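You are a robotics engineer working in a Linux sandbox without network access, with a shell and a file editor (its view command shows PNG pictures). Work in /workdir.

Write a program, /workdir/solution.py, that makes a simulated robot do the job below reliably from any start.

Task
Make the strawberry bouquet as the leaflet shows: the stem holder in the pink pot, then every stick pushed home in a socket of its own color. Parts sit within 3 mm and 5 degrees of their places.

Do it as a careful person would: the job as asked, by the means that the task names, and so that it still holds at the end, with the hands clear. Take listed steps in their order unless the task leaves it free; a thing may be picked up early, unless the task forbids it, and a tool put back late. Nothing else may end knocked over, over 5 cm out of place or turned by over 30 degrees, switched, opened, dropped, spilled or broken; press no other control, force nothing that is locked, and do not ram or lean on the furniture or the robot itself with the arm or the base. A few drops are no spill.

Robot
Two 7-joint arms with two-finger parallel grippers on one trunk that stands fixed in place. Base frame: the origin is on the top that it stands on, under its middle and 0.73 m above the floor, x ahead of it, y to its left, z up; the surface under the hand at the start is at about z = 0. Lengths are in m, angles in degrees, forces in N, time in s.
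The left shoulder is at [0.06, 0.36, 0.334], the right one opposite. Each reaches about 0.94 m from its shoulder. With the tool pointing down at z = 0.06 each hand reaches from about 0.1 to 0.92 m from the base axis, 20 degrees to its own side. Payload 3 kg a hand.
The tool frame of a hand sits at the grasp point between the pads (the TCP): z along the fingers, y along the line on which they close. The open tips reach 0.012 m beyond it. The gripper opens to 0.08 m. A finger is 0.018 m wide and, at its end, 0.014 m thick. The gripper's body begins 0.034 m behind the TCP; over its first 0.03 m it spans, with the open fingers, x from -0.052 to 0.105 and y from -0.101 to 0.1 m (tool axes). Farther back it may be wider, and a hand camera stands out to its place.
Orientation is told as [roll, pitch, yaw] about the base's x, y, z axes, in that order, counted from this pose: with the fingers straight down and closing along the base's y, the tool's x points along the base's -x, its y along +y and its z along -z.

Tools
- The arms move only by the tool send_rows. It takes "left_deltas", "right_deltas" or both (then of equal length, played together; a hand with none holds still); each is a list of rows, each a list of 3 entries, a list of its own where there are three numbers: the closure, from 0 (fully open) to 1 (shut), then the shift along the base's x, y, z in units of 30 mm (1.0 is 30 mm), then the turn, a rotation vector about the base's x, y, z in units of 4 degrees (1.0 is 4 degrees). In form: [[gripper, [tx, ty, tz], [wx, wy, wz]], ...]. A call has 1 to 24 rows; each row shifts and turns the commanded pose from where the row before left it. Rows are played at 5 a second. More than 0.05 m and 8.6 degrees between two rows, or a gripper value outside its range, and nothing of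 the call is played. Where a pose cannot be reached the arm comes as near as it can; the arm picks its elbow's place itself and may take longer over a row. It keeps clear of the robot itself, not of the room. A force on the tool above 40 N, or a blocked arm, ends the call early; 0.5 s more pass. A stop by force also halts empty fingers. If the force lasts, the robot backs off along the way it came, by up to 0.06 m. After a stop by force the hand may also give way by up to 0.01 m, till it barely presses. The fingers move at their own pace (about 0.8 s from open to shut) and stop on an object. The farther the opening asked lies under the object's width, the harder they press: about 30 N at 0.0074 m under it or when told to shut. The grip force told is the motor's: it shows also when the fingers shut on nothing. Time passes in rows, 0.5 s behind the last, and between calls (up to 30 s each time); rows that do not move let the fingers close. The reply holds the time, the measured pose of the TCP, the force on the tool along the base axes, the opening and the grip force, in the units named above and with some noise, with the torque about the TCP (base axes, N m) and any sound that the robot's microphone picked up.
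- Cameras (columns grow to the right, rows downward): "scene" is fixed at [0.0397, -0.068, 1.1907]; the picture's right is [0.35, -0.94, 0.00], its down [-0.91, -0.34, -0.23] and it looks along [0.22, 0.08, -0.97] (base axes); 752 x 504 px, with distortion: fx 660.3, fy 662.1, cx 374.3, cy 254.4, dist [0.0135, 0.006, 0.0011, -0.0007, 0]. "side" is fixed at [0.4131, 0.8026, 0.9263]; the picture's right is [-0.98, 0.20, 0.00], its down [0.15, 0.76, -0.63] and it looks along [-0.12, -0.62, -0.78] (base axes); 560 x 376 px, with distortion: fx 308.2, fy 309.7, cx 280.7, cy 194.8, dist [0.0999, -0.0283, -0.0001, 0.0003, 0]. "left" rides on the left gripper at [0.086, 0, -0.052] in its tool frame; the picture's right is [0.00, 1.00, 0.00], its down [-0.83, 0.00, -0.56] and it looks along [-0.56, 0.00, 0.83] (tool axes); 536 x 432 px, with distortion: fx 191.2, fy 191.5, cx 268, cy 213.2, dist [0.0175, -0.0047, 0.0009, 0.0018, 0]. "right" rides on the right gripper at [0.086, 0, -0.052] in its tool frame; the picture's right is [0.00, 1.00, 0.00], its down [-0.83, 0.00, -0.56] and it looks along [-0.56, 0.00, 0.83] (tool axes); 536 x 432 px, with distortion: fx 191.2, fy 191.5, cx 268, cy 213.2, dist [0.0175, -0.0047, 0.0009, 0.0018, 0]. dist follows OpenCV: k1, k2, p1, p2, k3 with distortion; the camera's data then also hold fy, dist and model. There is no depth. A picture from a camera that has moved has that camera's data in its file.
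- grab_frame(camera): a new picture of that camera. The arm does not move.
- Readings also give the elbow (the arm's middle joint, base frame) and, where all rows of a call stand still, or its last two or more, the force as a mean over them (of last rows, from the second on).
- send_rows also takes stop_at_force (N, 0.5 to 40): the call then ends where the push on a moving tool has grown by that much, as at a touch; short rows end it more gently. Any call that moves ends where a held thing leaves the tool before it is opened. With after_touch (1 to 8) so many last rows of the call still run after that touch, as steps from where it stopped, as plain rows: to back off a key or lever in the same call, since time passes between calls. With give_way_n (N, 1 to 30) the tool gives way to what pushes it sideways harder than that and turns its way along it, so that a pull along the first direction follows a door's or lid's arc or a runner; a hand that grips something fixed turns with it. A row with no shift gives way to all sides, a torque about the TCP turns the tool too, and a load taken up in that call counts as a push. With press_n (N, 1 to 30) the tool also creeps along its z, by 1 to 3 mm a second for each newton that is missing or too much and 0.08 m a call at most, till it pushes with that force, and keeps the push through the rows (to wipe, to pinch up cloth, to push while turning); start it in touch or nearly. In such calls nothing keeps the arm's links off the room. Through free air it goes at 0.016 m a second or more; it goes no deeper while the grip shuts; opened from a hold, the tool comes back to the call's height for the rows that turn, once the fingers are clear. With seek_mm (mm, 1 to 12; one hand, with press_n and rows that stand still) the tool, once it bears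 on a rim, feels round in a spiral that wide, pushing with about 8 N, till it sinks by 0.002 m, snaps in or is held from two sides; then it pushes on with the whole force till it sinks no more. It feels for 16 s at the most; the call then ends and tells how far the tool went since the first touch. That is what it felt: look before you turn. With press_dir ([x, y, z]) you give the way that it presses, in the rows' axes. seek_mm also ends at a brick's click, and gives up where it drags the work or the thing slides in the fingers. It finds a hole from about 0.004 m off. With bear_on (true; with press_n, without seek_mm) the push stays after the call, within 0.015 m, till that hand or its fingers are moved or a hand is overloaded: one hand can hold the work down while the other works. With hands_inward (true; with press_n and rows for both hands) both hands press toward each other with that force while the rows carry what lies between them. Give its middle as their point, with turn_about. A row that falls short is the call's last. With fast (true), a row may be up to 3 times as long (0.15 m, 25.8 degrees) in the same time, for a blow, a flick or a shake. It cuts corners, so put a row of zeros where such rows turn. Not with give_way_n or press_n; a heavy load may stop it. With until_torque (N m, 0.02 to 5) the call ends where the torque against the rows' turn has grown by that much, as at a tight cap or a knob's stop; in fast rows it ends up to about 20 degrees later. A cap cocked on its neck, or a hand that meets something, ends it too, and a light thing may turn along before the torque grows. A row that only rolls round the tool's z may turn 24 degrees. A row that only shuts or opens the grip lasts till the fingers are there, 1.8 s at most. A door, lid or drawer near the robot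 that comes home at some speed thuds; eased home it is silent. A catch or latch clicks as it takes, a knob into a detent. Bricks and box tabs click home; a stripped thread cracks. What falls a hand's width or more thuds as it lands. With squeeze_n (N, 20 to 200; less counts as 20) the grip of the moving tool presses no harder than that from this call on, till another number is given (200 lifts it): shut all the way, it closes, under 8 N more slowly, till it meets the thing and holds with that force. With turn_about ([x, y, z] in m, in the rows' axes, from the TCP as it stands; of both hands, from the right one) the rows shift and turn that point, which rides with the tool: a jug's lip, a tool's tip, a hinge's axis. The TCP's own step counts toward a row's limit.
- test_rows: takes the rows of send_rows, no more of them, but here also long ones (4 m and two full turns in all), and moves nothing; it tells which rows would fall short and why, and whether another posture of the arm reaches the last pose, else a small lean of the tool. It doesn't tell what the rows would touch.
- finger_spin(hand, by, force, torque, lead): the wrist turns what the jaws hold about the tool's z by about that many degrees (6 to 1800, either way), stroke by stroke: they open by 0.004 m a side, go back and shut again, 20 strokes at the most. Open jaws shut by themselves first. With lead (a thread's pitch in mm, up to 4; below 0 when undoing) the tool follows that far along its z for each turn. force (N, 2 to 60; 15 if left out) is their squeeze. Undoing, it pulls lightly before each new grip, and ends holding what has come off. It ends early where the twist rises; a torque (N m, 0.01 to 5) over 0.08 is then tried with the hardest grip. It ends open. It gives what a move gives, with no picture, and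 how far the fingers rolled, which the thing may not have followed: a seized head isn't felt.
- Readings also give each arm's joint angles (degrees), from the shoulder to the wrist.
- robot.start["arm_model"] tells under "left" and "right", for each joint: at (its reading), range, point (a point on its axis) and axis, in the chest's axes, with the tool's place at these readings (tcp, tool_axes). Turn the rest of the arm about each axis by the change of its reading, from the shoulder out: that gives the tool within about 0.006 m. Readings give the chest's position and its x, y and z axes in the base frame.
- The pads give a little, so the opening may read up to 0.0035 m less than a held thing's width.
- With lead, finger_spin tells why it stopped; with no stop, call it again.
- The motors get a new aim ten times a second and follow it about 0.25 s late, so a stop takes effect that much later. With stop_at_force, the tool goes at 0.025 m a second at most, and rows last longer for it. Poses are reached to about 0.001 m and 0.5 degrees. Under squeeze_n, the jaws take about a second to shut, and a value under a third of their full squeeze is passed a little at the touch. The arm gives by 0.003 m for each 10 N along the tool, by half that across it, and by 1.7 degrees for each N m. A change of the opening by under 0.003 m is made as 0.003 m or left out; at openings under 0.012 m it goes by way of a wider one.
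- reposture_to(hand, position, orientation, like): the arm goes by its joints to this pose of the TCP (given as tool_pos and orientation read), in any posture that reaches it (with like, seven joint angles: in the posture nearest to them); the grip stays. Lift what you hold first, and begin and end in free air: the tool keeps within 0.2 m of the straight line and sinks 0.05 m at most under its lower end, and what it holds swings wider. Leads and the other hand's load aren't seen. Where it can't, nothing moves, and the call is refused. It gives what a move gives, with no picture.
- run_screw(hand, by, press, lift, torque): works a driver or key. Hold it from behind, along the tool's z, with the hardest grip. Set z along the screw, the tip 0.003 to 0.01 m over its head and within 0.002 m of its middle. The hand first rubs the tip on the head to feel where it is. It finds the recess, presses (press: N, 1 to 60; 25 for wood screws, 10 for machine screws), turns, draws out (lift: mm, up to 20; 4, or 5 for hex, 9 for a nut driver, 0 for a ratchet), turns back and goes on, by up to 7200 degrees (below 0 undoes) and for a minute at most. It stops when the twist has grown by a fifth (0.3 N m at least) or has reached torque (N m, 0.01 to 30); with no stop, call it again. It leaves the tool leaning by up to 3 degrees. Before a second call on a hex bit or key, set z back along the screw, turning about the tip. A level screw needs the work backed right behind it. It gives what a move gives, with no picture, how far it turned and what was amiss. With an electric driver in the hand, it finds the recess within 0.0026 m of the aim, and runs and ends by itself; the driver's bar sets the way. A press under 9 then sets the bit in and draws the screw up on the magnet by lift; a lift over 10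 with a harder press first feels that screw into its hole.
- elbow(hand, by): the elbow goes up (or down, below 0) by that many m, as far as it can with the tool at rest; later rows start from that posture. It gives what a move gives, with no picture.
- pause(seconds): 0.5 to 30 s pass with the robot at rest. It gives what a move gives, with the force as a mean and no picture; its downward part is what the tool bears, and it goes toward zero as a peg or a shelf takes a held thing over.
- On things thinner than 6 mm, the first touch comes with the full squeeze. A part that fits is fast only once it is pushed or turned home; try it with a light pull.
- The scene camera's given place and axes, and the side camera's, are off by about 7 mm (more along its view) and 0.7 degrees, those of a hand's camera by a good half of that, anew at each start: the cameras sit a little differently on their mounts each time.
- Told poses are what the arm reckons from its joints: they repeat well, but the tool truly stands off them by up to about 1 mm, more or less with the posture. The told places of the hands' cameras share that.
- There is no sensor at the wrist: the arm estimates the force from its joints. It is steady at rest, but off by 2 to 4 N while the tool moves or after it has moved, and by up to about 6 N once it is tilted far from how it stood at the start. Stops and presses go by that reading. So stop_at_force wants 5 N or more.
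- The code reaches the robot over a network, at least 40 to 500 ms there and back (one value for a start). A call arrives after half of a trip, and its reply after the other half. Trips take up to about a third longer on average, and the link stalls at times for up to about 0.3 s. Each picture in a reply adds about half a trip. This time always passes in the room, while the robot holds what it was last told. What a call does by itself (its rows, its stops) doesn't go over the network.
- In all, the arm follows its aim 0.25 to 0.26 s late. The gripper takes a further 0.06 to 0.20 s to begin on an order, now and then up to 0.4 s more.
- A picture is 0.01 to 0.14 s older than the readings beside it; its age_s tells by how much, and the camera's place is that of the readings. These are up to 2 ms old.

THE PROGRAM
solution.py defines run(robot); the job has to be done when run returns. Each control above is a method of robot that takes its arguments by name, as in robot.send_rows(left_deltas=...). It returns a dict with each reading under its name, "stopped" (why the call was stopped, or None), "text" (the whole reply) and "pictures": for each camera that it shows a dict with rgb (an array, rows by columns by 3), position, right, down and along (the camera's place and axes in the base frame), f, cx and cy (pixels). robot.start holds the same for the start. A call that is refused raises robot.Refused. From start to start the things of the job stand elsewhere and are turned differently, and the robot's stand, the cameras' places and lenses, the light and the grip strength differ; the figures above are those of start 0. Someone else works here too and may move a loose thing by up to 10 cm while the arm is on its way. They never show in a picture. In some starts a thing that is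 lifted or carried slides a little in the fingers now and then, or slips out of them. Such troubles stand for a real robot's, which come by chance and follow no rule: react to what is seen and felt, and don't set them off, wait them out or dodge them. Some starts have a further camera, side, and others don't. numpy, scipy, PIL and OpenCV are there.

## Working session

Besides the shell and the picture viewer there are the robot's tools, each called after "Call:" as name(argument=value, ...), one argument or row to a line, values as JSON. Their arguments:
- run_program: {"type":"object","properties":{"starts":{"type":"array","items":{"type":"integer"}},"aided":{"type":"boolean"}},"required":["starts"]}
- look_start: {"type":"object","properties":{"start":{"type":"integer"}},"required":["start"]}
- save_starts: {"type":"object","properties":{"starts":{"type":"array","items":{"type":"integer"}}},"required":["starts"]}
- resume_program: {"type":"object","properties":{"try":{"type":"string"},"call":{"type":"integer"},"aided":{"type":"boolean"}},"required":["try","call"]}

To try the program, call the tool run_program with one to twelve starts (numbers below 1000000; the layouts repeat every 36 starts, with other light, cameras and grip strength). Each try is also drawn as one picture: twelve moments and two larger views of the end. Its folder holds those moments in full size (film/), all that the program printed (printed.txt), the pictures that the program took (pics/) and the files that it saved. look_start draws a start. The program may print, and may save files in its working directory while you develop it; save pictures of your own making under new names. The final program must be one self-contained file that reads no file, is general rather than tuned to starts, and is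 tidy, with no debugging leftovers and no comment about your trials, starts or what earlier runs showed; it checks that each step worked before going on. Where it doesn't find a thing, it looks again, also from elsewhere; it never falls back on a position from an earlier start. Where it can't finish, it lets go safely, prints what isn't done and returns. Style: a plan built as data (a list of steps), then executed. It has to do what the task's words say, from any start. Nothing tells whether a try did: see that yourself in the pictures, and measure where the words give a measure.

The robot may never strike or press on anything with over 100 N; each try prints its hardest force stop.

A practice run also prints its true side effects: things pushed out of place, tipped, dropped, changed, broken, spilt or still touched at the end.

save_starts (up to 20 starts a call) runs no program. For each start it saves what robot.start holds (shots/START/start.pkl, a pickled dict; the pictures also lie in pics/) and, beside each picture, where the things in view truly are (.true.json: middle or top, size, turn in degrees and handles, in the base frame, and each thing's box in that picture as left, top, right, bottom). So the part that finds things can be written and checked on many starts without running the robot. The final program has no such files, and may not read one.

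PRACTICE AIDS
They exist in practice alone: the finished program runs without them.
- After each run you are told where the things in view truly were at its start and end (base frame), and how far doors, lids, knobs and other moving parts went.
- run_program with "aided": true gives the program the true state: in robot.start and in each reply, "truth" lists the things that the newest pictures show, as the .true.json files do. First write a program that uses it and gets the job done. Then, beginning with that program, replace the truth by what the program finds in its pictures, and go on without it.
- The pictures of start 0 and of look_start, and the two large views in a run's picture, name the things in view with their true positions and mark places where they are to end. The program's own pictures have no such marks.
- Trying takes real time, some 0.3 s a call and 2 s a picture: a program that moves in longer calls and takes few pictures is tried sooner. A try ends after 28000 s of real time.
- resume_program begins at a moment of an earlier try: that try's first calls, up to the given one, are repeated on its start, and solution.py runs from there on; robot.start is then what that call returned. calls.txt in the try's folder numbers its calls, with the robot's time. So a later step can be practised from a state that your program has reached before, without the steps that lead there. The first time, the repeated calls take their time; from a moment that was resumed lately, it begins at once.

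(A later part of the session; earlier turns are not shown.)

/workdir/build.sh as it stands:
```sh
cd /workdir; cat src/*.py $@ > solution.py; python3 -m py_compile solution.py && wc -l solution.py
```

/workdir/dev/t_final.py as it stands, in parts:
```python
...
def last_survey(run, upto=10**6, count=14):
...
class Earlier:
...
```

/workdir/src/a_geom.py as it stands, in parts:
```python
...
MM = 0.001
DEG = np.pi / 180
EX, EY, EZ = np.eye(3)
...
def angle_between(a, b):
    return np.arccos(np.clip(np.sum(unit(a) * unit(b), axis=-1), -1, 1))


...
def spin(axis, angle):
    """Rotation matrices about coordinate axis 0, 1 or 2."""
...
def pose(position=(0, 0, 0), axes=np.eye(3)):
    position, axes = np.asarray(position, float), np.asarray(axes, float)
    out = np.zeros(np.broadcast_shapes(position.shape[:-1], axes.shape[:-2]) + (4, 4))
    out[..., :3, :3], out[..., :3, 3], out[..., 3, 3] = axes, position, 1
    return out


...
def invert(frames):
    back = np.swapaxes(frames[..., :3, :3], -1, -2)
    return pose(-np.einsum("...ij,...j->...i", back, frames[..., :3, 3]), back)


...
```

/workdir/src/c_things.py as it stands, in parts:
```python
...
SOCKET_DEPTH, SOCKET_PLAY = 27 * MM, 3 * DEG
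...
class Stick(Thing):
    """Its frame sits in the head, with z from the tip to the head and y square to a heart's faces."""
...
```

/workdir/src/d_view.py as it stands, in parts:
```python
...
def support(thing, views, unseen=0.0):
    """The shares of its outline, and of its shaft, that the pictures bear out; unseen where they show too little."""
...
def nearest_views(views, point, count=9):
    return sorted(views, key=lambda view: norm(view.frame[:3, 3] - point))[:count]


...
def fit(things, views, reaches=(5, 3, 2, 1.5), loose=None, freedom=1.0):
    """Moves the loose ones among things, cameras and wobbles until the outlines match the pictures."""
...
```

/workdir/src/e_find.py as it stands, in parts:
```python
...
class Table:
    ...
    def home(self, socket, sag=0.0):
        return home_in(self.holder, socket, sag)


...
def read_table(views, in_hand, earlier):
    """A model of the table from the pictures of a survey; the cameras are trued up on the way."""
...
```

```bash
sleep 45; grep -v -E '^  (lean|dz|vote)' /tmp/a.txt | cut -c1-200
```

```text
051_start4044 the pot is not in sight
051_start4113 3s 17
  off    4.6   1.0   1.0   1.4   1.0   2.3   2.1   2.9   2.5   2.3   2.4   2.1   2.4   2.0   1.8   1.9   1.8
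  sup   0.38  0.48  0.43  0.52  0.49  0.79  0.61  0.79  0.80  0.58  0.60  0.44  0.63  0.61  0.49  0.32  0.52
  loose []
051_start4641 3s 17
  off    4.3   1.2   1.2   1.9   1.1   2.8   2.5   2.0   2.2   2.3   2.1   2.3   2.1   2.5   2.0   2.5   2.5
  sup   0.31  0.49  0.60  0.58  0.55  0.45  0.83  0.70  0.78  0.55  0.60  0.52  0.35  0.35  0.58  0.62  0.67
  loose []
051_start495 the pot is not in sight
051_start7109 3s 17
  off    4.6   0.9   1.5   1.8   0.8   2.7   2.3   2.5   1.9   1.7   1.7   1.7   1.9   1.8   1.8   2.5   1.5
  sup   0.40  0.41  0.55  0.48  0.46  0.74  0.77  0.80  0.81  0.60  0.56  0.35  0.34  0.44  0.49  0.39  0.46
  loose []
   second 6 0.18 [0.578 0.36 ] 0.0021869483113593304 [[-0.    -0.     1.   ]
 [-0.    -0.001  0.002]] [0.326 0.116 0.123]
051_start7231 3s 17
  off    4.6   1.1   1.0   1.0   2.0   2.4   8.1   2.4   3.0   1.8   1.3   1.9   2.5   2.3   2.5   2.5   2.3
  sup   0.36  0.48  0.48  0.51  0.46  0.43  0.18  0.81  0.79  0.38  0.52  0.49  0.53  0.55  0.51  0.54  0.47
  loose []
051_start7719 3s 17
  off    4.7   1.5   0.7   1.1   1.8   2.9   2.6   2.5   2.9   2.6   2.8   1.6   2.2   2.3   2.1   2.7   1.8
  sup   0.31  0.45  0.54  0.45  0.53  0.64  0.68  0.77  0.69  0.66  0.64  0.46  0.52  0.45  0.53  0.44  0.59
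  loose []
051_start8272 3s 17
  off    4.2   0.8   1.2   1.5   0.9   1.2   2.4   2.5   2.5   2.1   2.1   2.1   2.3   2.2   2.7   2.1   1.8
  sup   0.34  0.59  0.46  0.55  0.46  0.41  0.76  0.75  0.76  0.58  0.63  0.54  0.56  0.55  0.62  0.61  0.48
  loose []
   second 5 0.12 [0.348 0.343] 0.0043128585859543945 [[ 0.002 -0.014  1.   ]
 [ 0.    -0.004  0.002]] [0.369 0.073 0.124]
   second 10 0.11 [0.582 0.291] 0.027617317253747428 [[ 0.212  0.344  0.915]
 [ 0.006  0.025 -0.01 ]] [0.335 0.135 0.081]
054_start2204 4s 17
  off    4.9   1.7   0.8   1.0   1.4   5.9   1.8   2.6   2.5   2.1   1.6   2.2   2.9   2.2   2.5   1.7
  sup   0.36  0.45  0.60  0.57  0.50  0.12  0.73  0.77  0.75  0.46  0.52  0.59  0.55  0.56  0.47  0.53
  loose [('pink', array([0.357, 0.163, 0.104]), array([0.5 , 0.67, 0.55]))]
054_start3262 3s 17
  off    4.2   1.3   1.0   1.4   1.2   2.2   2.8   2.8   2.7   2.0   2.1   2.0   2.4   2.2   1.9   2.0   2.1
  sup   0.35  0.48  0.56  0.54  0.54  0.82  0.79  0.82  0.77  0.59  0.62  0.63  0.50  0.62  0.51  0.46  0.51
  loose []
054_start4959 the pot is not in sight
054_start5145 3s 17
  off    5.0   0.8   1.5   1.9   1.1   2.4   2.8   2.6   2.6   2.1   2.8   1.9   2.2   2.0   2.9   2.2   2.2
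  sup   0.36  0.47  0.46  0.53  0.44  0.72  0.78  0.84  0.75  0.47  0.63  0.53  0.36  0.36  0.52  0.58  0.57
  loose []
054_start5371 3s 17
  off    4.5   1.0   1.1   1.4   1.3   2.7   2.5   2.2   2.4   1.4   1.9   2.0   2.0   2.2   2.5   2.5   1.7
  sup   0.37  0.53  0.56  0.56  0.54  0.73  0.80  0.83  0.85  0.50  0.51  0.59  0.47  0.49  0.51  0.49  0.59
  loose []
054_start6390 3s 17
  off    4.2   1.2   1.2   1.2   1.1   2.8   2.1   2.4   3.1   2.1   2.5   1.8   1.8   1.7   2.2   2.3   2.5
  sup   0.35  0.40  0.55  0.51  0.57  0.79  0.71  0.76  0.78  0.65  0.54  0.59  0.54  0.58  0.55  0.47  0.57
  loose []
054_start7185 the pot is not in sight
054_start8952 3s 17
  off    4.9   0.8   1.3   1.4   0.9   2.4   2.6   3.0   2.6   1.7   2.2   2.5   1.9   2.1   2.5   2.5   2.1
  sup   0.30  0.51  0.63  0.56  0.41  0.77  0.80  0.82  0.77  0.57  0.53  0.64  0.54  0.52  0.51  0.68  0.49
  loose []
054_start9250 3s 17
  off    4.5   1.2   1.5   1.2   0.9   1.9   2.3   2.5   2.1   2.0   1.7   2.0   1.7   1.9   1.8   2.3   2.2
  sup   0.30  0.48  0.49  0.44  0.56  0.65  0.73  0.81  0.80  0.65  0.59  0.49  0.44  0.53  0.55  0.49  0.49
  loose []
```

```bash
cd /workdir && sed -i '/#DBG/d' src/e_find.py && cat > /tmp/h.py <<'EOF'
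__name__='x'
exec(open('dev/t_final.py').read())
V=last_survey('054_start2204'); T=read_table(V,[],Earlier())
for k in (5,6,7,8):
    s=[s for s in T.sticks if s.socket==k][0]; N=nearest_views(V,s.position); R=[]
    for roll in np.arange(-90,90,15)*DEG:
        for up in (0,.005):
            t=Stick(s.kind,T.home(k,SOCKET_PLAY)@pose(EZ*up,spin(2,roll))); fit([t],N,(7,4,2.5,1.5)); rel=invert(T.home(k,SOCKET_PLAY))@t.frame
            R.append((support(t,N)[0].round(2),(rel[:3,3]/MM).round(1),round(np.arctan2(rel[1,0],rel[0,0])/DEG)))
    print(k,sorted(R,key=lambda r:-r[0])[:3])
EOF
python3 /tmp/h.py; ls runs/054_start4959/pics | wc -l; tail -1 runs/054_start4959/calls.txt;  ls runs/054_start4959/pics/*.png | sed 's/.*\///' | sort -n | tail -3
```

```text
5 [(np.float64(0.63), array([-0.5, -1.8,  1.9]), -1), (np.float64(0.62), array([-0.1, -1.6,  1.8]), -1), (np.float64(0.62), array([-0.3, -1.6,  1.7]), -1)]
6 [(np.float64(0.74), array([-0.2, -1. ,  1.7]), -2), (np.float64(0.74), array([-0.2, -1. ,  1.7]), -2), (np.float64(0.73), array([-0.3, -0.9,  1.6]), -2)]
7 [(np.float64(0.77), array([ 0.6, -1.5,  1.9]), 0), (np.float64(0.77), array([ 0.4, -1.6,  1.9]), 0), (np.float64(0.77), array([ 0.5, -1.6,  1.9]), 0)]
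8 [(np.float64(0.75), array([-0.1, -2.1,  1.5]), -2), (np.float64(0.75), array([-0.1, -2.1,  1.5]), -2), (np.float64(0.75), array([-0.1, -2. ,  1.5]), -2)]
394
777 1359.3 s reposture_to
830_right.png
834_right.png
837_right.png
```

```bash
cd /workdir && bash build.sh && cp solution.py backup/final_candidate_4.py && cp -r src backup/src_ctx17 && python3 -m py_compile solution.py && diff backup/final_candidate_3.py solution.py; grep -n -i -E "dbg|truth|open\(|pickle" solution.py | head; python3 - <<'EOF'
import random
used={6323,8272,7231,4113,7719,495,7109,4641,4297,4044,8952,7185,5371,6390,5145,3262,9250,4959,2204,841}
r=random.Random(18); out=[]
while len(out)<10:
    n=r.randrange(400,10000)
    if n not in used and n%36 not in [m%36 for m in out]: out.append(n)
print(out,[n%36 for n in out])
EOF
```

```text
2695 solution.py
1131a1132,1148
> def second_look(table, stick, views):
>     """A planted stick whose outline is hardly borne out is fitted freely: it may lean beside its socket."""
>     views = nearest_views(views, stick.position)
>     if stick.socket is None or (outline_share := support(stick, views)[0]) > 0.25:
>         return stick
>     length = EZ * stick.kind.length
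>     roll = axes_from(EZ, (invert(table.home(stick.socket)) @ stick.frame)[:3, 0])
>     trials = [Stick(stick.kind, table.home(stick.socket) @ pose(-length, spin(0, -outward) @ spin(1, aside))
>                     @ pose(length + EZ * raised, roll))
>               for outward, aside, raised in grid(np.array([3, 15]) * DEG, np.array([-7, 0, 7]) * DEG, [0, 12 * MM])]
>     for trial in trials:
>         fit([trial], views, (7, 4, 2.5, 1.5))
>     best = max(trials, key=lambda trial: support(trial, views)[0])
>     astray = norm(best.position - table.home(stick.socket, SOCKET_PLAY)[:3, 3]) > 10 * MM
>     return best if astray and support(best, views)[0] > max(0.3, 2 * outline_share) else stick
> 
> 
1146a1164
>     table.sticks = [second_look(table, stick, views) for stick in table.sticks]
[3369, 2412, 7753, 4323, 3643, 8420, 8494, 8260, 7909, 4734] [21, 0, 13, 3, 7, 32, 34, 16, 25, 18]
```

Call:
run_program(
  starts=[3369,2412,7753,4323,3643,8420,8494,8260,7909,4734],
  aided=false,
)

```text
start 3369: the program ran to its end; ended at 1352 s after 857 calls; force stops 0; side effects: none; picture: runs/055_start3369/film.png
truly, at the start (base frame, m): pink pot middle [0.256, -0.04, 0.038], turned 114.0 degrees; stem holder middle [0.422, 0.064, 0.028], turned -87.0 degrees; gold strawberry skewer middle [0.329, -0.29, 0.077], turned 121.0 degrees; white strawberry skewer middle [0.27, -0.23, 0.077], turned 175.0 degrees; white strawberry skewer middle [0.27, -0.291, 0.077], turned 18.0 degrees; white strawberry skewer middle [0.272, -0.351, 0.077], turned -60.0 degrees; white strawberry skewer middle [0.253, -0.168, 0.022], turned -30.0 degrees; pink strawberry skewer middle [0.25, 0.351, 0.063], turned -111.0 degrees; pink strawberry skewer middle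 [0.255, 0.293, 0.063], turned -95.0 degrees; pink strawberry skewer middle [0.258, 0.231, 0.063], turned 150.0 degrees; pink strawberry skewer middle [0.26, 0.171, 0.063], turned -3.0 degrees; pink strawberry skewer middle [0.31, 0.356, 0.063], turned 134.0 degrees; pink strawberry skewer middle [0.313, 0.294, 0.063], turned -126.0 degrees; pink strawberry skewer middle [0.315, 0.236, 0.063], turned -81.0 degrees; pink strawberry skewer middle [0.274, 0.081, 0.023], turned -74.0 degrees; chocolate heart pick middle [0.331, -0.348, 0.084], turned 92.0 degrees
truly, at the end (base frame, m): pink pot middle [0.256, -0.04, 0.038], turned 114.0 degrees; stem holder middle [0.255, -0.038, 0.078], turned 97.0 degrees; gold strawberry skewer middle [0.258, -0.039, 0.15], turned 45.0 degrees; white strawberry skewer middle [0.23, -0.071, 0.124], turned -43.0 degrees; white strawberry skewer middle [0.288, -0.064, 0.124], turned -91.0 degrees; white strawberry skewer middle [0.223, -0.013, 0.124], turned -135.0 degrees; white strawberry skewer middle [0.281, -0.006, 0.124], turned 15.0 degrees; pink strawberry skewer middle [0.194, -0.073, 0.106], turned 92.0 degrees; pink strawberry skewer middle [0.274, 0.029, 0.106], turned 21.0 degrees; pink strawberry skewer middle [0.221, 0.023, 0.106], turned 51.0 degrees; pink strawberry skewer middle [0.188, -0.019, 0.106], turned -102.0 degrees; pink strawberry skewer middle [0.317, -0.004, 0.106], turned -175.0 degrees; pink strawberry skewer middle [0.322, -0.057, 0.106], turned -98.0 degrees; pink strawberry skewer middle [0.289, -0.099, 0.106], turned -82.0 degrees; pink strawberry skewer middle [0.236, -0.106, 0.106], turned -34.0 degrees; chocolate heart pick middle [0.262, -0.097, 0.129], turned 8.0 degrees
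Setback: the left hand has lost its load.
Another way is needed: the stick does not find its socket.
Setback: the stick is not seen standing in its socket.
Another way is needed: the stick cannot be made out between the hands.
Another way is needed: the stick has slid in the fingers.
Setback: a thing is not where it was seen.
Another way is needed: the stick has slid in the fingers.
Another way is needed: the stick has slid in the fingers.
Another way is needed: the right hand was held up (refused: out of reach).
Another way is needed: the stick has slid in the fingers.

start 2412: the program ran to its end; ended at 1035 s after 660 calls; force stops 0; side effects: none; picture: runs/055_start2412/film.png
truly, at the start (base frame, m): pink pot middle [0.261, -0.024, 0.038], turned 93.0 degrees; stem holder middle [0.439, 0.117, 0.028], turned -96.0 degrees; gold strawberry skewer middle [0.325, -0.161, 0.02], turned -106.0 degrees; white strawberry skewer middle [0.27, -0.23, 0.077], turned 175.0 degrees; white strawberry skewer middle [0.27, -0.291, 0.077], turned 18.0 degrees; white strawberry skewer middle [0.272, -0.351, 0.077], turned -60.0 degrees; white strawberry skewer middle [0.245, -0.159, 0.022], turned -71.0 degrees; pink strawberry skewer middle [0.27, 0.329, 0.063], turned -114.0 degrees; pink strawberry skewer middle [0.269, 0.271, 0.063], turned -103.0 degrees; pink strawberry skewer middle [0.366, 0.191, 0.056], turned -176.0 degrees; pink strawberry skewer middle [0.271, 0.149, 0.063], turned -6.0 degrees; pink strawberry skewer middle [0.348, 0.553, 0.023], turned 136.0 degrees; pink strawberry skewer middle [0.33, 0.269, 0.063], turned -129.0 degrees; pink strawberry skewer middle [0.33, 0.209, 0.063], turned -82.0 degrees; pink strawberry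 skewer middle [0.33, 0.149, 0.063], turned -115.0 degrees; chocolate heart pick middle [0.33, -0.348, 0.084], turned 92.0 degrees
truly, at the end (base frame, m): pink pot middle [0.261, -0.024, 0.038], turned 93.0 degrees; stem holder middle [0.261, -0.024, 0.078], turned -1.0 degrees; gold strawberry skewer middle [0.263, -0.024, 0.15], turned -58.0 degrees; white strawberry skewer middle [0.231, -0.053, 0.124], turned -70.0 degrees; white strawberry skewer middle [0.289, -0.054, 0.124], turned -88.0 degrees; white strawberry skewer middle [0.29, 0.005, 0.124], turned 129.0 degrees; white strawberry skewer middle [0.232, 0.006, 0.124], turned -87.0 degrees; pink strawberry skewer middle [0.325, -0.051, 0.106], turned -139.0 degrees; pink strawberry skewer middle [0.288, 0.04, 0.106], turned -8.0 degrees; pink strawberry skewer middle [0.287, -0.089, 0.106], turned 70.0 degrees; pink strawberry skewer middle [0.197, 0.003, 0.106], turned 108.0 degrees; pink strawberry skewer middle [0.326, 0.002, 0.106], turned 102.0 degrees; pink strawberry skewer middle [0.234, 0.041, 0.106], turned 3.0 degrees; pink strawberry skewer middle [0.196, -0.05, 0.106], turned -160.0 degrees; pink strawberry skewer middle [0.233, -0.088, 0.106], turned -172.0 degrees; chocolate heart pick middle [0.26, -0.083, 0.129], turned 2.0 degrees
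Another way is needed: the stick cannot be made out between the hands.
Another way is needed: the stick has slid in the fingers.

start 7753: the program ran to its end; ended at 1319 s after 719 calls; force stops 0; side effects: none; picture: runs/055_start7753/film.png
truly, at the start (base frame, m): pink pot middle [0.331, -0.04, 0.038], turned -90.0 degrees; stem holder middle [0.449, 0.11, 0.028], turned -90.0 degrees; gold strawberry skewer middle [0.334, -0.297, 0.077], turned 119.0 degrees; white strawberry skewer middle [0.208, -0.195, 0.022], turned 32.0 degrees; white strawberry skewer middle [0.275, -0.295, 0.077], turned 16.0 degrees; white strawberry skewer middle [0.275, -0.355, 0.077], turned -63.0 degrees; white strawberry skewer middle [0.309, -0.188, 0.026], turned 173.0 degrees; pink strawberry skewer middle [0.27, 0.329, 0.063], turned -114.0 degrees; pink strawberry skewer middle [0.27, 0.269, 0.063], turned -98.0 degrees; pink strawberry skewer middle [0.27, 0.21, 0.063], turned 148.0 degrees; pink strawberry skewer middle [0.22, 0.11, 0.023], turned -105.0 degrees; pink strawberry skewer middle [0.465, 0.386, 0.023], turned 92.0 degrees; pink strawberry skewer middle [0.351, 0.267, 0.064], turned 40.0 degrees; pink strawberry skewer middle [0.331, 0.209, 0.063], turned -84.0 degrees; pink strawberry skewer middle [0.354, 0.083, 0.021], turned 145.0 degrees; chocolate heart pick middle [0.333, -0.354, 0.084], turned 90.0 degrees
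truly, at the end (base frame, m): pink pot middle [0.331, -0.04, 0.038], turned -90.0 degrees; stem holder middle [0.33, -0.04, 0.078], turned 127.0 degrees; gold strawberry skewer middle [0.332, -0.038, 0.15], turned -15.0 degrees; white strawberry skewer middle [0.371, -0.046, 0.124], turned -149.0 degrees; white strawberry skewer middle [0.289, -0.035, 0.124], turned 100.0 degrees; white strawberry skewer middle [0.324, -0.081, 0.124], turned 20.0 degrees; white strawberry skewer middle [0.336, 0.001, 0.124], turned -111.0 degrees; pink strawberry skewer middle [0.262, -0.058, 0.106], turned -5.0 degrees; pink strawberry skewer middle [0.398, -0.023, 0.106], turned 46.0 degrees; pink strawberry skewer middle [0.27, -0.005, 0.106], turned 70.0 degrees; pink strawberry skewer middle [0.22, 0.11, 0.023], turned -105.0 degrees; pink strawberry skewer middle [0.465, 0.386, 0.023], turned 92.0 degrees; pink strawberry skewer middle [0.367, 0.264, 0.063], turned 15.0 degrees; pink strawberry skewer middle [0.295, -0.1, 0.106], turned -96.0 degrees; pink strawberry skewer middle [0.36, 0.079, 0.023], turned 141.0 degrees; chocolate heart pick middle [0.377, -0.004, 0.129], turned 127.0 degrees
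Another way is needed: the stick cannot be made out between the hands.
Another way is needed: the stick has slid in the fingers.
Setback: a thing has moved.
Setback: a thing is caught in its place.
Setback: a thing is caught in its place.
Setback: a thing is caught in its place.
Another way is needed: the stick has slid in the fingers.
Setback: a thing is caught in its place.
Not done: the last look over the bouquet.
Not done: 4 of the sockets for a pink strawberry are empty.

start 4323: the program ran to its end; ended at 1635 s after 857 calls; force stops 0; side effects: none; picture: runs/055_start4323/film.png
truly, at the start (base frame, m): pink pot middle [0.286, -0.021, 0.038], turned -16.0 degrees; stem holder middle [0.443, 0.134, 0.028], turned 91.0 degrees; gold strawberry skewer middle [0.32, -0.297, 0.077], turned 133.0 degrees; white strawberry skewer middle [0.197, -0.233, 0.022], turned 5.0 degrees; white strawberry skewer middle [0.263, -0.31, 0.077], turned 31.0 degrees; white strawberry skewer middle [0.278, -0.369, 0.077], turned -48.0 degrees; white strawberry skewer middle [0.319, -0.152, 0.022], turned -32.0 degrees; pink strawberry skewer middle [0.253, 0.333, 0.063], turned -115.0 degrees; pink strawberry skewer middle [0.255, 0.275, 0.063], turned -98.0 degrees; pink strawberry skewer middle [0.255, 0.213, 0.063], turned 147.0 degrees; pink strawberry skewer middle [0.273, 0.107, 0.023], turned 70.0 degrees; pink strawberry skewer middle [0.314, 0.334, 0.063], turned 130.0 degrees; pink strawberry skewer middle [0.372, 0.271, 0.023], turned 179.0 degrees; pink strawberry skewer middle [0.312, 0.215, 0.063], turned -85.0 degrees; pink strawberry skewer middle [0.312, 0.153, 0.063], turned -116.0 degrees; chocolate heart pick middle [0.334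, -0.353, 0.084], turned 104.0 degrees
truly, at the end (base frame, m): pink pot middle [0.286, -0.021, 0.038], turned -16.0 degrees; stem holder middle [0.285, -0.021, 0.078], turned -172.0 degrees; gold strawberry skewer middle [0.285, -0.024, 0.15], turned -52.0 degrees; white strawberry skewer middle [0.31, 0.012, 0.124], turned -165.0 degrees; white strawberry skewer middle [0.26, -0.055, 0.124], turned -100.0 degrees; white strawberry skewer middle [0.318, -0.046, 0.124], turned 90.0 degrees; white strawberry skewer middle [0.252, 0.003, 0.124], turned 116.0 degrees; pink strawberry skewer middle [0.302, 0.046, 0.106], turned -2.0 degrees; pink strawberry skewer middle [0.345, 0.014, 0.106], turned 51.0 degrees; pink strawberry skewer middle [0.353, -0.039, 0.106], turned 173.0 degrees; pink strawberry skewer middle [0.268, -0.089, 0.106], turned 15.0 degrees; pink strawberry skewer middle [0.217, -0.004, 0.106], turned -107.0 degrees; pink strawberry skewer middle [0.225, -0.057, 0.106], turned -73.0 degrees; pink strawberry skewer middle [0.321, -0.081, 0.106], turned -112.0 degrees; pink strawberry skewer middle [0.249, 0.039, 0.106], turned -106.0 degrees; chocolate heart pick middle [0.344, -0.013, 0.129], turned 98.0 degrees
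Another way is needed: the stick has slid in the fingers.
Another way is needed: the stick cannot be made out between the hands.
Another way is needed: the stick cannot be made out between the hands.
Another way is needed: the stick cannot be made out between the hands.
Another way is needed: the stick has slid in the fingers.
Another way is needed: the stick is not where it was between the hands.
Setback: the right hand has lost its load.
Another way is needed: the stick has slid in the fingers.
Another way is needed: the stick has slid in the fingers.
Another way is needed: the stick has slid in the fingers.
Another way is needed: the stick has slid in the fingers.
Another way is needed: the stick has slid in the fingers.
Another way is needed: the stick has slid in the fingers.
Another way is needed: the stick has slid in the fingers.
Another way is needed: the stick has slid in the fingers.
Another way is needed: the stick has slid in the fingers.
Another way is needed: the stick has slid in the fingers.
Another way is needed: the stick has slid in the fingers.

start 3643: the program ran to its end; ended at 1330 s after 779 calls; force stops 0; side effects: none; picture: runs/055_start3643/film.png
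truly, at the start (base frame, m): pink pot middle [0.247, -0.028, 0.038], turned 83.0 degrees; stem holder middle [0.429, 0.085, 0.028], turned -90.0 degrees; gold strawberry skewer middle [0.329, -0.341, 0.077], turned 121.0 degrees; white strawberry skewer middle [0.27, -0.28, 0.077], turned 175.0 degrees; white strawberry skewer middle [0.216, -0.278, 0.022], turned -155.0 degrees; white strawberry skewer middle [0.272, -0.401, 0.077], turned -60.0 degrees; white strawberry skewer middle [0.323, -0.227, 0.022], turned 128.0 degrees; pink strawberry skewer middle [0.259, 0.289, 0.063], turned -116.0 degrees; pink strawberry skewer middle [0.258, 0.231, 0.063], turned -100.0 degrees; pink strawberry skewer middle [0.256, 0.168, 0.063], turned 145.0 degrees; pink strawberry skewer middle [0.252, 0.108, 0.063], turned -8.0 degrees; pink strawberry skewer middle [0.319, 0.288, 0.063], turned 129.0 degrees; pink strawberry skewer middle [0.316, 0.226, 0.063], turned -132.0 degrees; pink strawberry skewer middle [0.313, 0.168, 0.063], turned -86.0 degrees; pink strawberry skewer middle [0.311, 0.106, 0.063], turned -117.0 degrees; chocolate heart pick middle [0.231, -0.216, 0.006], turned -174.0 degrees
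truly, at the end (base frame, m): pink pot middle [0.247, -0.028, 0.038], turned 83.0 degrees; stem holder middle [0.248, -0.028, 0.078], turned -61.0 degrees; gold strawberry skewer middle [0.249, -0.03, 0.15], turned 166.0 degrees; white strawberry skewer middle [0.208, -0.016, 0.124], turned 56.0 degrees; white strawberry skewer middle [0.288, -0.039, 0.124], turned 56.0 degrees; white strawberry skewer middle [0.259, 0.012, 0.124], turned 9.0 degrees; white strawberry skewer middle [0.237, -0.067, 0.124], turned -107.0 degrees; pink strawberry skewer middle [0.291, 0.027, 0.106], turned -151.0 degrees; pink strawberry skewer middle [0.24, 0.042, 0.106], turned -170.0 degrees; pink strawberry skewer middle [0.205, -0.083, 0.106], turned 158.0 degrees; pink strawberry skewer middle [0.178, -0.036, 0.106], turned -129.0 degrees; pink strawberry skewer middle [0.193, 0.016, 0.106], turned -120.0 degrees; pink strawberry skewer middle [0.303, -0.071, 0.106], turned 138.0 degrees; pink strawberry skewer middle [0.317, -0.019, 0.106], turned -117.0 degrees; pink strawberry skewer middle [0.256, -0.097, 0.106], turned 128.0 degrees; chocolate heart pick middle [0.299, 0.001, 0.129], turned -61.0 degrees
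Another way is needed: the stick has slid in the fingers.
Another way is needed: the stick has slid in the fingers.
Another way is needed: the stick has slid in the fingers.
Another way is needed: the stick has turned in the fingers.

start 8420: the program ran to its end; ended at 1606 s after 753 calls; force stops 0; side effects: none; picture: runs/055_start8420/film.png
truly, at the start (base frame, m): pink pot middle [0.334, -0.033, 0.038], turned -96.0 degrees; stem holder middle [0.449, 0.11, 0.028], turned -90.0 degrees; gold strawberry skewer middle [0.329, -0.288, 0.077], turned 121.0 degrees; white strawberry skewer middle [0.355, -0.149, 0.022], turned -62.0 degrees; white strawberry skewer middle [0.274, -0.157, 0.026], turned 18.0 degrees; white strawberry skewer middle [0.214, -0.2, 0.022], turned -143.0 degrees; white strawberry skewer middle [0.33, -0.228, 0.077], turned 124.0 degrees; pink strawberry skewer middle [0.256, 0.345, 0.063], turned -111.0 degrees; pink strawberry skewer middle [0.262, 0.287, 0.063], turned -94.0 degrees; pink strawberry skewer middle [0.266, 0.225, 0.063], turned 151.0 degrees; pink strawberry skewer middle [0.227, 0.133, 0.026], turned -159.0 degrees; pink strawberry skewer middle [0.317, 0.35, 0.063], turned 134.0 degrees; pink strawberry skewer middle [0.417, 0.228, 0.023], turned 4.0 degrees; pink strawberry skewer middle [0.292, 0.075, 0.023], turned -69.0 degrees; pink strawberry skewer middle [0.327, 0.168, 0.063], turned -112.0 degrees; chocolate heart pick middle [0.331, -0.348, 0.084], turned 92.0 degrees
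truly, at the end (base frame, m): pink pot middle [0.334, -0.033, 0.038], turned -96.0 degrees; stem holder middle [0.334, -0.033, 0.078], turned -136.0 degrees; gold strawberry skewer middle [0.336, -0.031, 0.15], turned 97.0 degrees; white strawberry skewer middle [0.333, -0.074, 0.124], turned 147.0 degrees; white strawberry skewer middle [0.335, 0.009, 0.124], turned 50.0 degrees; white strawberry skewer middle [0.375, -0.034, 0.124], turned 9.0 degrees; white strawberry skewer middle [0.293, -0.032, 0.124], turned 144.0 degrees; pink strawberry skewer middle [0.36, -0.098, 0.106], turned -173.0 degrees; pink strawberry skewer middle [0.398, -0.061, 0.106], turned -4.0 degrees; pink strawberry skewer middle [0.308, 0.032, 0.106], turned -71.0 degrees; pink strawberry skewer middle [0.306, -0.097, 0.106], turned 21.0 degrees; pink strawberry skewer middle [0.269, -0.058, 0.106], turned -33.0 degrees; pink strawberry skewer middle [0.399, -0.007, 0.106], turned 91.0 degrees; pink strawberry skewer middle [0.362, 0.031, 0.106], turned 6.0 degrees; pink strawberry skewer middle [0.27, -0.005, 0.106], turned 42.0 degrees; chocolate heart pick middle [0.375, -0.075, 0.129], turned 46.0 degrees
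Another way is needed: the stick cannot be made out between the hands.
Another way is needed: the stick cannot be made out between the hands.
Another way is needed: the stick has slid in the fingers.
Another way is needed: the stick has slid in the fingers.
Another way is needed: the stick has slid in the fingers.
Another way is needed: the stick has turned in the fingers.
Another way is needed: the stick has turned in the fingers.
Setback: the right hand did not get hold.

start 8494: the program ran to its end; ended at 1266 s after 675 calls; force stops 0; side effects: none; picture: runs/055_start8494/film.png
truly, at the start (base frame, m): pink pot middle [0.266, -0.053, 0.038], turned 92.0 degrees; stem holder middle [0.454, 0.093, 0.028], turned -101.0 degrees; gold strawberry skewer middle [0.329, -0.29, 0.077], turned 121.0 degrees; white strawberry skewer middle [0.211, -0.144, 0.022], turned 141.0 degrees; white strawberry skewer middle [0.24, -0.151, 0.022], turned 116.0 degrees; white strawberry skewer middle [0.272, -0.351, 0.077], turned -60.0 degrees; white strawberry skewer middle [0.506, -0.103, 0.037], turned 28.0 degrees; pink strawberry skewer middle [0.409, 0.502, 0.015], turned 148.0 degrees; pink strawberry skewer middle [0.272, 0.271, 0.063], turned -98.0 degrees; pink strawberry skewer middle [0.27, 0.211, 0.063], turned 148.0 degrees; pink strawberry skewer middle [0.27, 0.149, 0.063], turned -6.0 degrees; pink strawberry skewer middle [0.33, 0.331, 0.063], turned 131.0 degrees; pink strawberry skewer middle [0.378, 0.246, 0.023], turned -180.0 degrees; pink strawberry skewer middle [0.33, 0.211, 0.063], turned -84.0 degrees; pink strawberry skewer middle [0.253, 0.072, 0.023], turned -78.0 degrees; chocolate heart pick middle [0.331, -0.348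, 0.084], turned 92.0 degrees
truly, at the end (base frame, m): pink pot middle [0.266, -0.053, 0.038], turned 92.0 degrees; stem holder middle [0.265, -0.053, 0.078], turned -180.0 degrees; gold strawberry skewer middle [0.264, -0.056, 0.15], turned 166.0 degrees; white strawberry skewer middle [0.236, -0.024, 0.124], turned -93.0 degrees; white strawberry skewer middle [0.295, -0.082, 0.124], turned -139.0 degrees; white strawberry skewer middle [0.236, -0.082, 0.124], turned -24.0 degrees; white strawberry skewer middle [0.295, -0.024, 0.124], turned 68.0 degrees; pink strawberry skewer middle [0.331, -0.08, 0.106], turned 116.0 degrees; pink strawberry skewer middle [0.238, 0.011, 0.106], turned -16.0 degrees; pink strawberry skewer middle [0.292, 0.012, 0.106], turned 143.0 degrees; pink strawberry skewer middle [0.33, -0.026, 0.106], turned -27.0 degrees; pink strawberry skewer middle [0.201, -0.026, 0.106], turned -131.0 degrees; pink strawberry skewer middle [0.239, -0.118, 0.106], turned -70.0 degrees; pink strawberry skewer middle [0.201, -0.08, 0.106], turned 130.0 degrees; pink strawberry skewer middle [0.292, -0.118, 0.106], turned 31.0 degrees; chocolate heart pick middle [0.325, -0.053, 0.129], turned 90.0 degrees
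Another way is needed: the stick cannot be made out between the hands.
Another way is needed: the stick cannot be made out between the hands.
Another way is needed: the stick cannot be made out between the hands.
Another way is needed: the stick has slid in the fingers.
Another way is needed: the stick has turned in the fingers.
Another way is needed: the stick has slid in the fingers.

start 8260: the program ran to its end; ended at 1305 s after 741 calls; force stops 0; side effects: none; picture: runs/055_start8260/film.png
truly, at the start (base frame, m): pink pot middle [0.259, -0.027, 0.038], turned 175.0 degrees; stem holder middle [0.449, 0.11, 0.028], turned -90.0 degrees; gold strawberry skewer middle [0.326, -0.291, 0.077], turned 122.0 degrees; white strawberry skewer middle [0.266, -0.233, 0.077], turned 176.0 degrees; white strawberry skewer middle [0.268, -0.292, 0.077], turned 19.0 degrees; white strawberry skewer middle [0.268, -0.352, 0.077], turned -59.0 degrees; white strawberry skewer middle [0.21, -0.23, 0.026], turned -124.0 degrees; pink strawberry skewer middle [0.27, 0.33, 0.063], turned -114.0 degrees; pink strawberry skewer middle [0.272, 0.271, 0.063], turned -98.0 degrees; pink strawberry skewer middle [0.322, 0.083, 0.023], turned -95.0 degrees; pink strawberry skewer middle [0.291, 0.113, 0.051], turned -37.0 degrees; pink strawberry skewer middle [0.33, 0.331, 0.063], turned 131.0 degrees; pink strawberry skewer middle [0.33, 0.269, 0.063], turned -129.0 degrees; pink strawberry skewer middle [0.33, 0.211, 0.063], turned -84.0 degrees; pink strawberry skewer middle [0.33, 0.15, 0.063], turned -115.0 degrees; chocolate heart pick middle [0.328, -0.35, 0.084], turned 93.0 degrees
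truly, at the end (base frame, m): pink pot middle [0.259, -0.027, 0.038], turned 175.0 degrees; stem holder middle [0.259, -0.027, 0.078], turned -143.0 degrees; gold strawberry skewer middle [0.259, -0.029, 0.15], turned 121.0 degrees; white strawberry skewer middle [0.218, -0.022, 0.124], turned -102.0 degrees; white strawberry skewer middle [0.253, -0.068, 0.124], turned 176.0 degrees; white strawberry skewer middle [0.3, -0.033, 0.124], turned 104.0 degrees; white strawberry skewer middle [0.264, 0.014, 0.124], turned 58.0 degrees; pink strawberry skewer middle [0.293, 0.034, 0.106], turned -50.0 degrees; pink strawberry skewer middle [0.319, -0.063, 0.106], turned 4.0 degrees; pink strawberry skewer middle [0.223, -0.088, 0.106], turned -38.0 degrees; pink strawberry skewer middle [0.326, -0.009, 0.106], turned -1.0 degrees; pink strawberry skewer middle [0.241, 0.041, 0.106], turned -137.0 degrees; pink strawberry skewer middle [0.277, -0.095, 0.106], turned -166.0 degrees; pink strawberry skewer middle [0.198, 0.008, 0.106], turned -167.0 degrees; pink strawberry skewer middle [0.191, -0.045, 0.106], turned 122.0 degrees; chocolate heart pick middle [0.294, -0.074, 0.129], turned 38.0 degrees
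Another way is needed: the stick has slid in the fingers.
Another way is needed: the stick cannot be made out between the hands.
Another way is needed: the stick has slid in the fingers.
Setback: the left hand was held up (the arm took another posture).
Another way is needed: the stick has turned in the fingers.
Another way is needed: the stick has turned in the fingers.
Another way is needed: the stick has turned in the fingers.

start 7909: the program ran to its end; ended at 1431 s after 850 calls; force stops 0; side effects: none; picture: runs/055_start7909/film.png
truly, at the start (base frame, m): pink pot middle [0.304, -0.123, 0.038], turned -96.0 degrees; stem holder middle [0.448, -0.022, 0.028], turned -89.0 degrees; gold strawberry skewer middle [0.269, -0.224, 0.02], turned -85.0 degrees; white strawberry skewer middle [0.21, -0.268, 0.031], turned 73.0 degrees; white strawberry skewer middle [0.291, -0.256, 0.026], turned -86.0 degrees; white strawberry skewer middle [0.272, -0.451, 0.077], turned -60.0 degrees; white strawberry skewer middle [0.503, -0.094, 0.019], turned 4.0 degrees; pink strawberry skewer middle [0.262, 0.236, 0.063], turned -112.0 degrees; pink strawberry skewer middle [0.265, 0.178, 0.063], turned -96.0 degrees; pink strawberry skewer middle [0.259, -0.018, 0.023], turned -90.0 degrees; pink strawberry skewer middle [0.267, 0.055, 0.063], turned -4.0 degrees; pink strawberry skewer middle [0.322, 0.239, 0.063], turned 133.0 degrees; pink strawberry skewer middle [0.446, 0.146, 0.023], turned 144.0 degrees; pink strawberry skewer middle [0.325, 0.119, 0.063], turned -82.0 degrees; pink strawberry skewer middle [0.327, 0.058, 0.063], turned -113.0 degrees; chocolate heart pick middle [0.331, -0.448, 0.084], turned 92.0 degrees
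truly, at the end (base frame, m): pink pot middle [0.342, -0.101, 0.038], turned -97.0 degrees; stem holder middle [0.343, -0.099, 0.078], turned 45.0 degrees; gold strawberry skewer middle [0.345, -0.1, 0.15], turned -91.0 degrees; white strawberry skewer middle [0.342, -0.141, 0.124], turned 110.0 degrees; white strawberry skewer middle [0.301, -0.099, 0.124], turned 151.0 degrees; white strawberry skewer middle [0.343, -0.058, 0.124], turned 109.0 degrees; white strawberry skewer middle [0.384, -0.099, 0.124], turned -7.0 degrees; pink strawberry skewer middle [0.316, -0.034, 0.106], turned -113.0 degrees; pink strawberry skewer middle [0.408, -0.073, 0.106], turned 178.0 degrees; pink strawberry skewer middle [0.369, -0.164, 0.106], turned 44.0 degrees; pink strawberry skewer middle [0.316, -0.164, 0.106], turned 113.0 degrees; pink strawberry skewer middle [0.278, -0.072, 0.106], turned -97.0 degrees; pink strawberry skewer middle [0.369, -0.035, 0.106], turned -40.0 degrees; pink strawberry skewer middle [0.407, -0.126, 0.106], turned -147.0 degrees; pink strawberry skewer middle [0.278, -0.126, 0.106], turned 19.0 degrees; chocolate heart pick middle [0.301, -0.057, 0.129], turned -138.0 degrees
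Another way is needed: the stick cannot be made out between the hands.
Another way is needed: the stick has turned in the fingers.
Setback: a thing is not where it was seen.
Another way is needed: the stick is not where it was between the hands.
Another way is needed: the stick has slid in the fingers.
Another way is needed: the stick has slid in the fingers.
Another way is needed: the stick has slid in the fingers.
Setback: the stick is not seen standing in its socket.

start 4734: the program ran to its end; ended at 1564 s after 891 calls; force stops 0; side effects: none; picture: runs/055_start4734/film.png
truly, at the start (base frame, m): pink pot middle [0.292, -0.028, 0.038], turned 84.0 degrees; stem holder middle [0.447, 0.082, 0.028], turned -87.0 degrees; gold strawberry skewer middle [0.27, -0.291, 0.058], turned -30.0 degrees; white strawberry skewer middle [0.14, -0.064, 0.022], turned -137.0 degrees; white strawberry skewer middle [0.364, -0.144, 0.022], turned -58.0 degrees; white strawberry skewer middle [0.272, -0.351, 0.077], turned -60.0 degrees; white strawberry skewer middle [0.33, -0.229, 0.077], turned 124.0 degrees; pink strawberry skewer middle [0.27, 0.33, 0.063], turned -114.0 degrees; pink strawberry skewer middle [0.272, 0.271, 0.063], turned -98.0 degrees; pink strawberry skewer middle [0.322, 0.334, 0.051], turned 162.0 degrees; pink strawberry skewer middle [0.244, 0.081, 0.023], turned -104.0 degrees; pink strawberry skewer middle [0.563, 0.513, 0.02], turned -46.0 degrees; pink strawberry skewer middle [0.333, 0.272, 0.063], turned -129.0 degrees; pink strawberry skewer middle [0.33, 0.211, 0.063], turned -84.0 degrees; pink strawberry skewer middle [0.447, 0.414, 0.012], turned 10.0 degrees; chocolate heart pick middle [0.331, -0.348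, 0.084], turned 92.0 degrees
truly, at the end (base frame, m): pink pot middle [0.292, -0.028, 0.038], turned 84.0 degrees; stem holder middle [0.291, -0.029, 0.078], turned -135.0 degrees; gold strawberry skewer middle [0.294, -0.03, 0.15], turned -51.0 degrees; white strawberry skewer middle [0.291, 0.012, 0.124], turned -79.0 degrees; white strawberry skewer middle [0.332, -0.029, 0.124], turned 156.0 degrees; white strawberry skewer middle [0.291, -0.071, 0.124], turned -14.0 degrees; white strawberry skewer middle [0.249, -0.03, 0.124], turned 168.0 degrees; pink strawberry skewer middle [0.355, -0.002, 0.106], turned -81.0 degrees; pink strawberry skewer middle [0.355, -0.056, 0.106], turned 13.0 degrees; pink strawberry skewer middle [0.264, -0.094, 0.106], turned -157.0 degrees; pink strawberry skewer middle [0.317, 0.035, 0.106], turned 57.0 degrees; pink strawberry skewer middle [0.264, 0.035, 0.106], turned 147.0 degrees; pink strawberry skewer middle [0.318, -0.094, 0.106], turned 177.0 degrees; pink strawberry skewer middle [0.226, -0.003, 0.106], turned -159.0 degrees; pink strawberry skewer middle [0.227, -0.057, 0.106], turned 84.0 degrees; chocolate heart pick middle [0.333, -0.071, 0.129], turned 46.0 degrees
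Another way is needed: the stick has turned in the fingers.
Another way is needed: the stick has turned in the fingers.
Another way is needed: the stick has slid in the fingers.
Another way is needed: the stick cannot be made out between the hands.
Setback: the stick is not seen standing in its socket.
Another way is needed: the stick has slid in the fingers.
Another way is needed: the stick has slid in the fingers.
Another way is needed: the stick has slid in the fingers.
Another way is needed: the stick has slid in the fingers.
Setback: the stick is not seen standing in its socket.
Another way is needed: the stick has slid in the fingers.
Setback: the next thing is out of reach.
```

```bash
cd /workdir && ls runs/055_start3369/film && python3 - <<'EOF'
import cv2,glob,numpy as np
for f in sorted(glob.glob('runs/055_start3369/film/*'))[-3:]+['runs/055_start3369/film.png']: print(f,cv2.imread(f).shape)
EOF
cat > /tmp/h.py <<'EOF'
__name__='x'
exec(open('dev/t_final.py').read())
for run in sys.argv[1:]:
    F=sorted(int(f.split('/')[-1].split('_')[0]) for f in glob.glob(f'runs/{run}/pics/*.png'))
    try: V=last_survey(run); T=read_table(V,[],Earlier())
    except Exception as e: print(run,len(F),e); continue
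    out=[]
    for s in sorted([s for s in T.sticks if s.kind.flat and s.socket is not None],key=lambda s:s.socket):
        k=s.socket; N=nearest_views(V,s.position); R=[]
        for roll in np.arange(-90,90,15)*DEG:
            t=Stick(s.kind,T.home(k,SOCKET_PLAY)@pose(EZ*.002,spin(2,roll))); fit([t],N,(7,4,2.5,1.5)); rel=invert(T.home(k,SOCKET_PLAY))@t.frame
            R.append((support(t,N)[0],rel[2,3]/MM,angle_between(t.axis,T.home(k)[:3,2])/DEG,(np.arctan2(rel[1,0],rel[0,0])/DEG+90)%180-90))
        out.append('[sup %.2f dz %.1f lean %.1f roll %.0f]'%max(R))
    print(run,len(F),sum(s.socket is not None for s in T.sticks),*out,flush=True)
EOF
export OMP_NUM_THREADS=1; python3 /tmp/h.py $(ls runs | grep '^055_')
```

```text
00_0s.png
01_36s.png
02_93s.png
03_141s.png
04_205s.png
05_322s.png
06_448s.png
07_690s.png
08_807s.png
09_948s.png
10_1169s.png
11_1352s.png
runs/055_start3369/film/09_948s.png (400, 640, 3)
runs/055_start3369/film/10_1169s.png (400, 640, 3)
runs/055_start3369/film/11_1352s.png (400, 640, 3)
runs/055_start3369/film.png (1000, 1280, 3)
055_start2412 178 17 [sup 0.80 dz 2.4 lean 2.8 roll 2] [sup 0.69 dz 1.8 lean 2.8 roll 1] [sup 0.81 dz 1.7 lean 3.0 roll 2] [sup 0.79 dz 1.8 lean 2.5 roll 3]
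055_start3369 240 17 [sup 0.74 dz 1.6 lean 2.7 roll 2] [sup 0.68 dz 1.4 lean 4.2 roll -2] [sup 0.81 dz 1.8 lean 2.9 roll -1] [sup 0.58 dz 1.5 lean 3.8 roll 0]
055_start3643 214 17 [sup 0.74 dz 2.4 lean 3.2 roll 0] [sup 0.81 dz 1.8 lean 3.0 roll -3] [sup 0.78 dz 1.6 lean 3.2 roll 4] [sup 0.80 dz 2.2 lean 2.9 roll 1]
055_start4323 235 17 [sup 0.75 dz 2.9 lean 2.7 roll 1] [sup 0.67 dz 1.9 lean 3.3 roll -2] [sup 0.82 dz 1.6 lean 3.1 roll -1] [sup 0.79 dz 2.0 lean 3.1 roll -1]
055_start4734 239 17 [sup 0.71 dz 2.0 lean 3.3 roll -1] [sup 0.79 dz 1.8 lean 2.7 roll -1] [sup 0.82 dz 1.6 lean 2.7 roll -0] [sup 0.76 dz 2.0 lean 2.6 roll 0]
055_start7753 210 7 [sup 0.78 dz 1.6 lean 2.9 roll -2] [sup 0.75 dz 1.7 lean 2.9 roll -0]
055_start7909 227 the pot is not in sight
055_start8260 201 17 [sup 0.74 dz 2.4 lean 3.2 roll -1] [sup 0.77 dz 1.9 lean 3.0 roll 0] [sup 0.83 dz 1.6 lean 3.8 roll 0] [sup 0.78 dz 1.8 lean 3.7 roll -0]
055_start8420 199 17 [sup 0.57 dz 2.9 lean 2.9 roll 5] [sup 0.83 dz 2.0 lean 1.6 roll 2] [sup 0.80 dz 1.7 lean 3.0 roll 3] [sup 0.75 dz 2.1 lean 3.0 roll 3]
055_start8494 179 17 [sup 0.68 dz 2.2 lean 3.0 roll -1] [sup 0.76 dz 1.6 lean 3.1 roll 1] [sup 0.82 dz 1.7 lean 1.5 roll -1] [sup 0.66 dz 1.7 lean 2.1 roll -2]
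```

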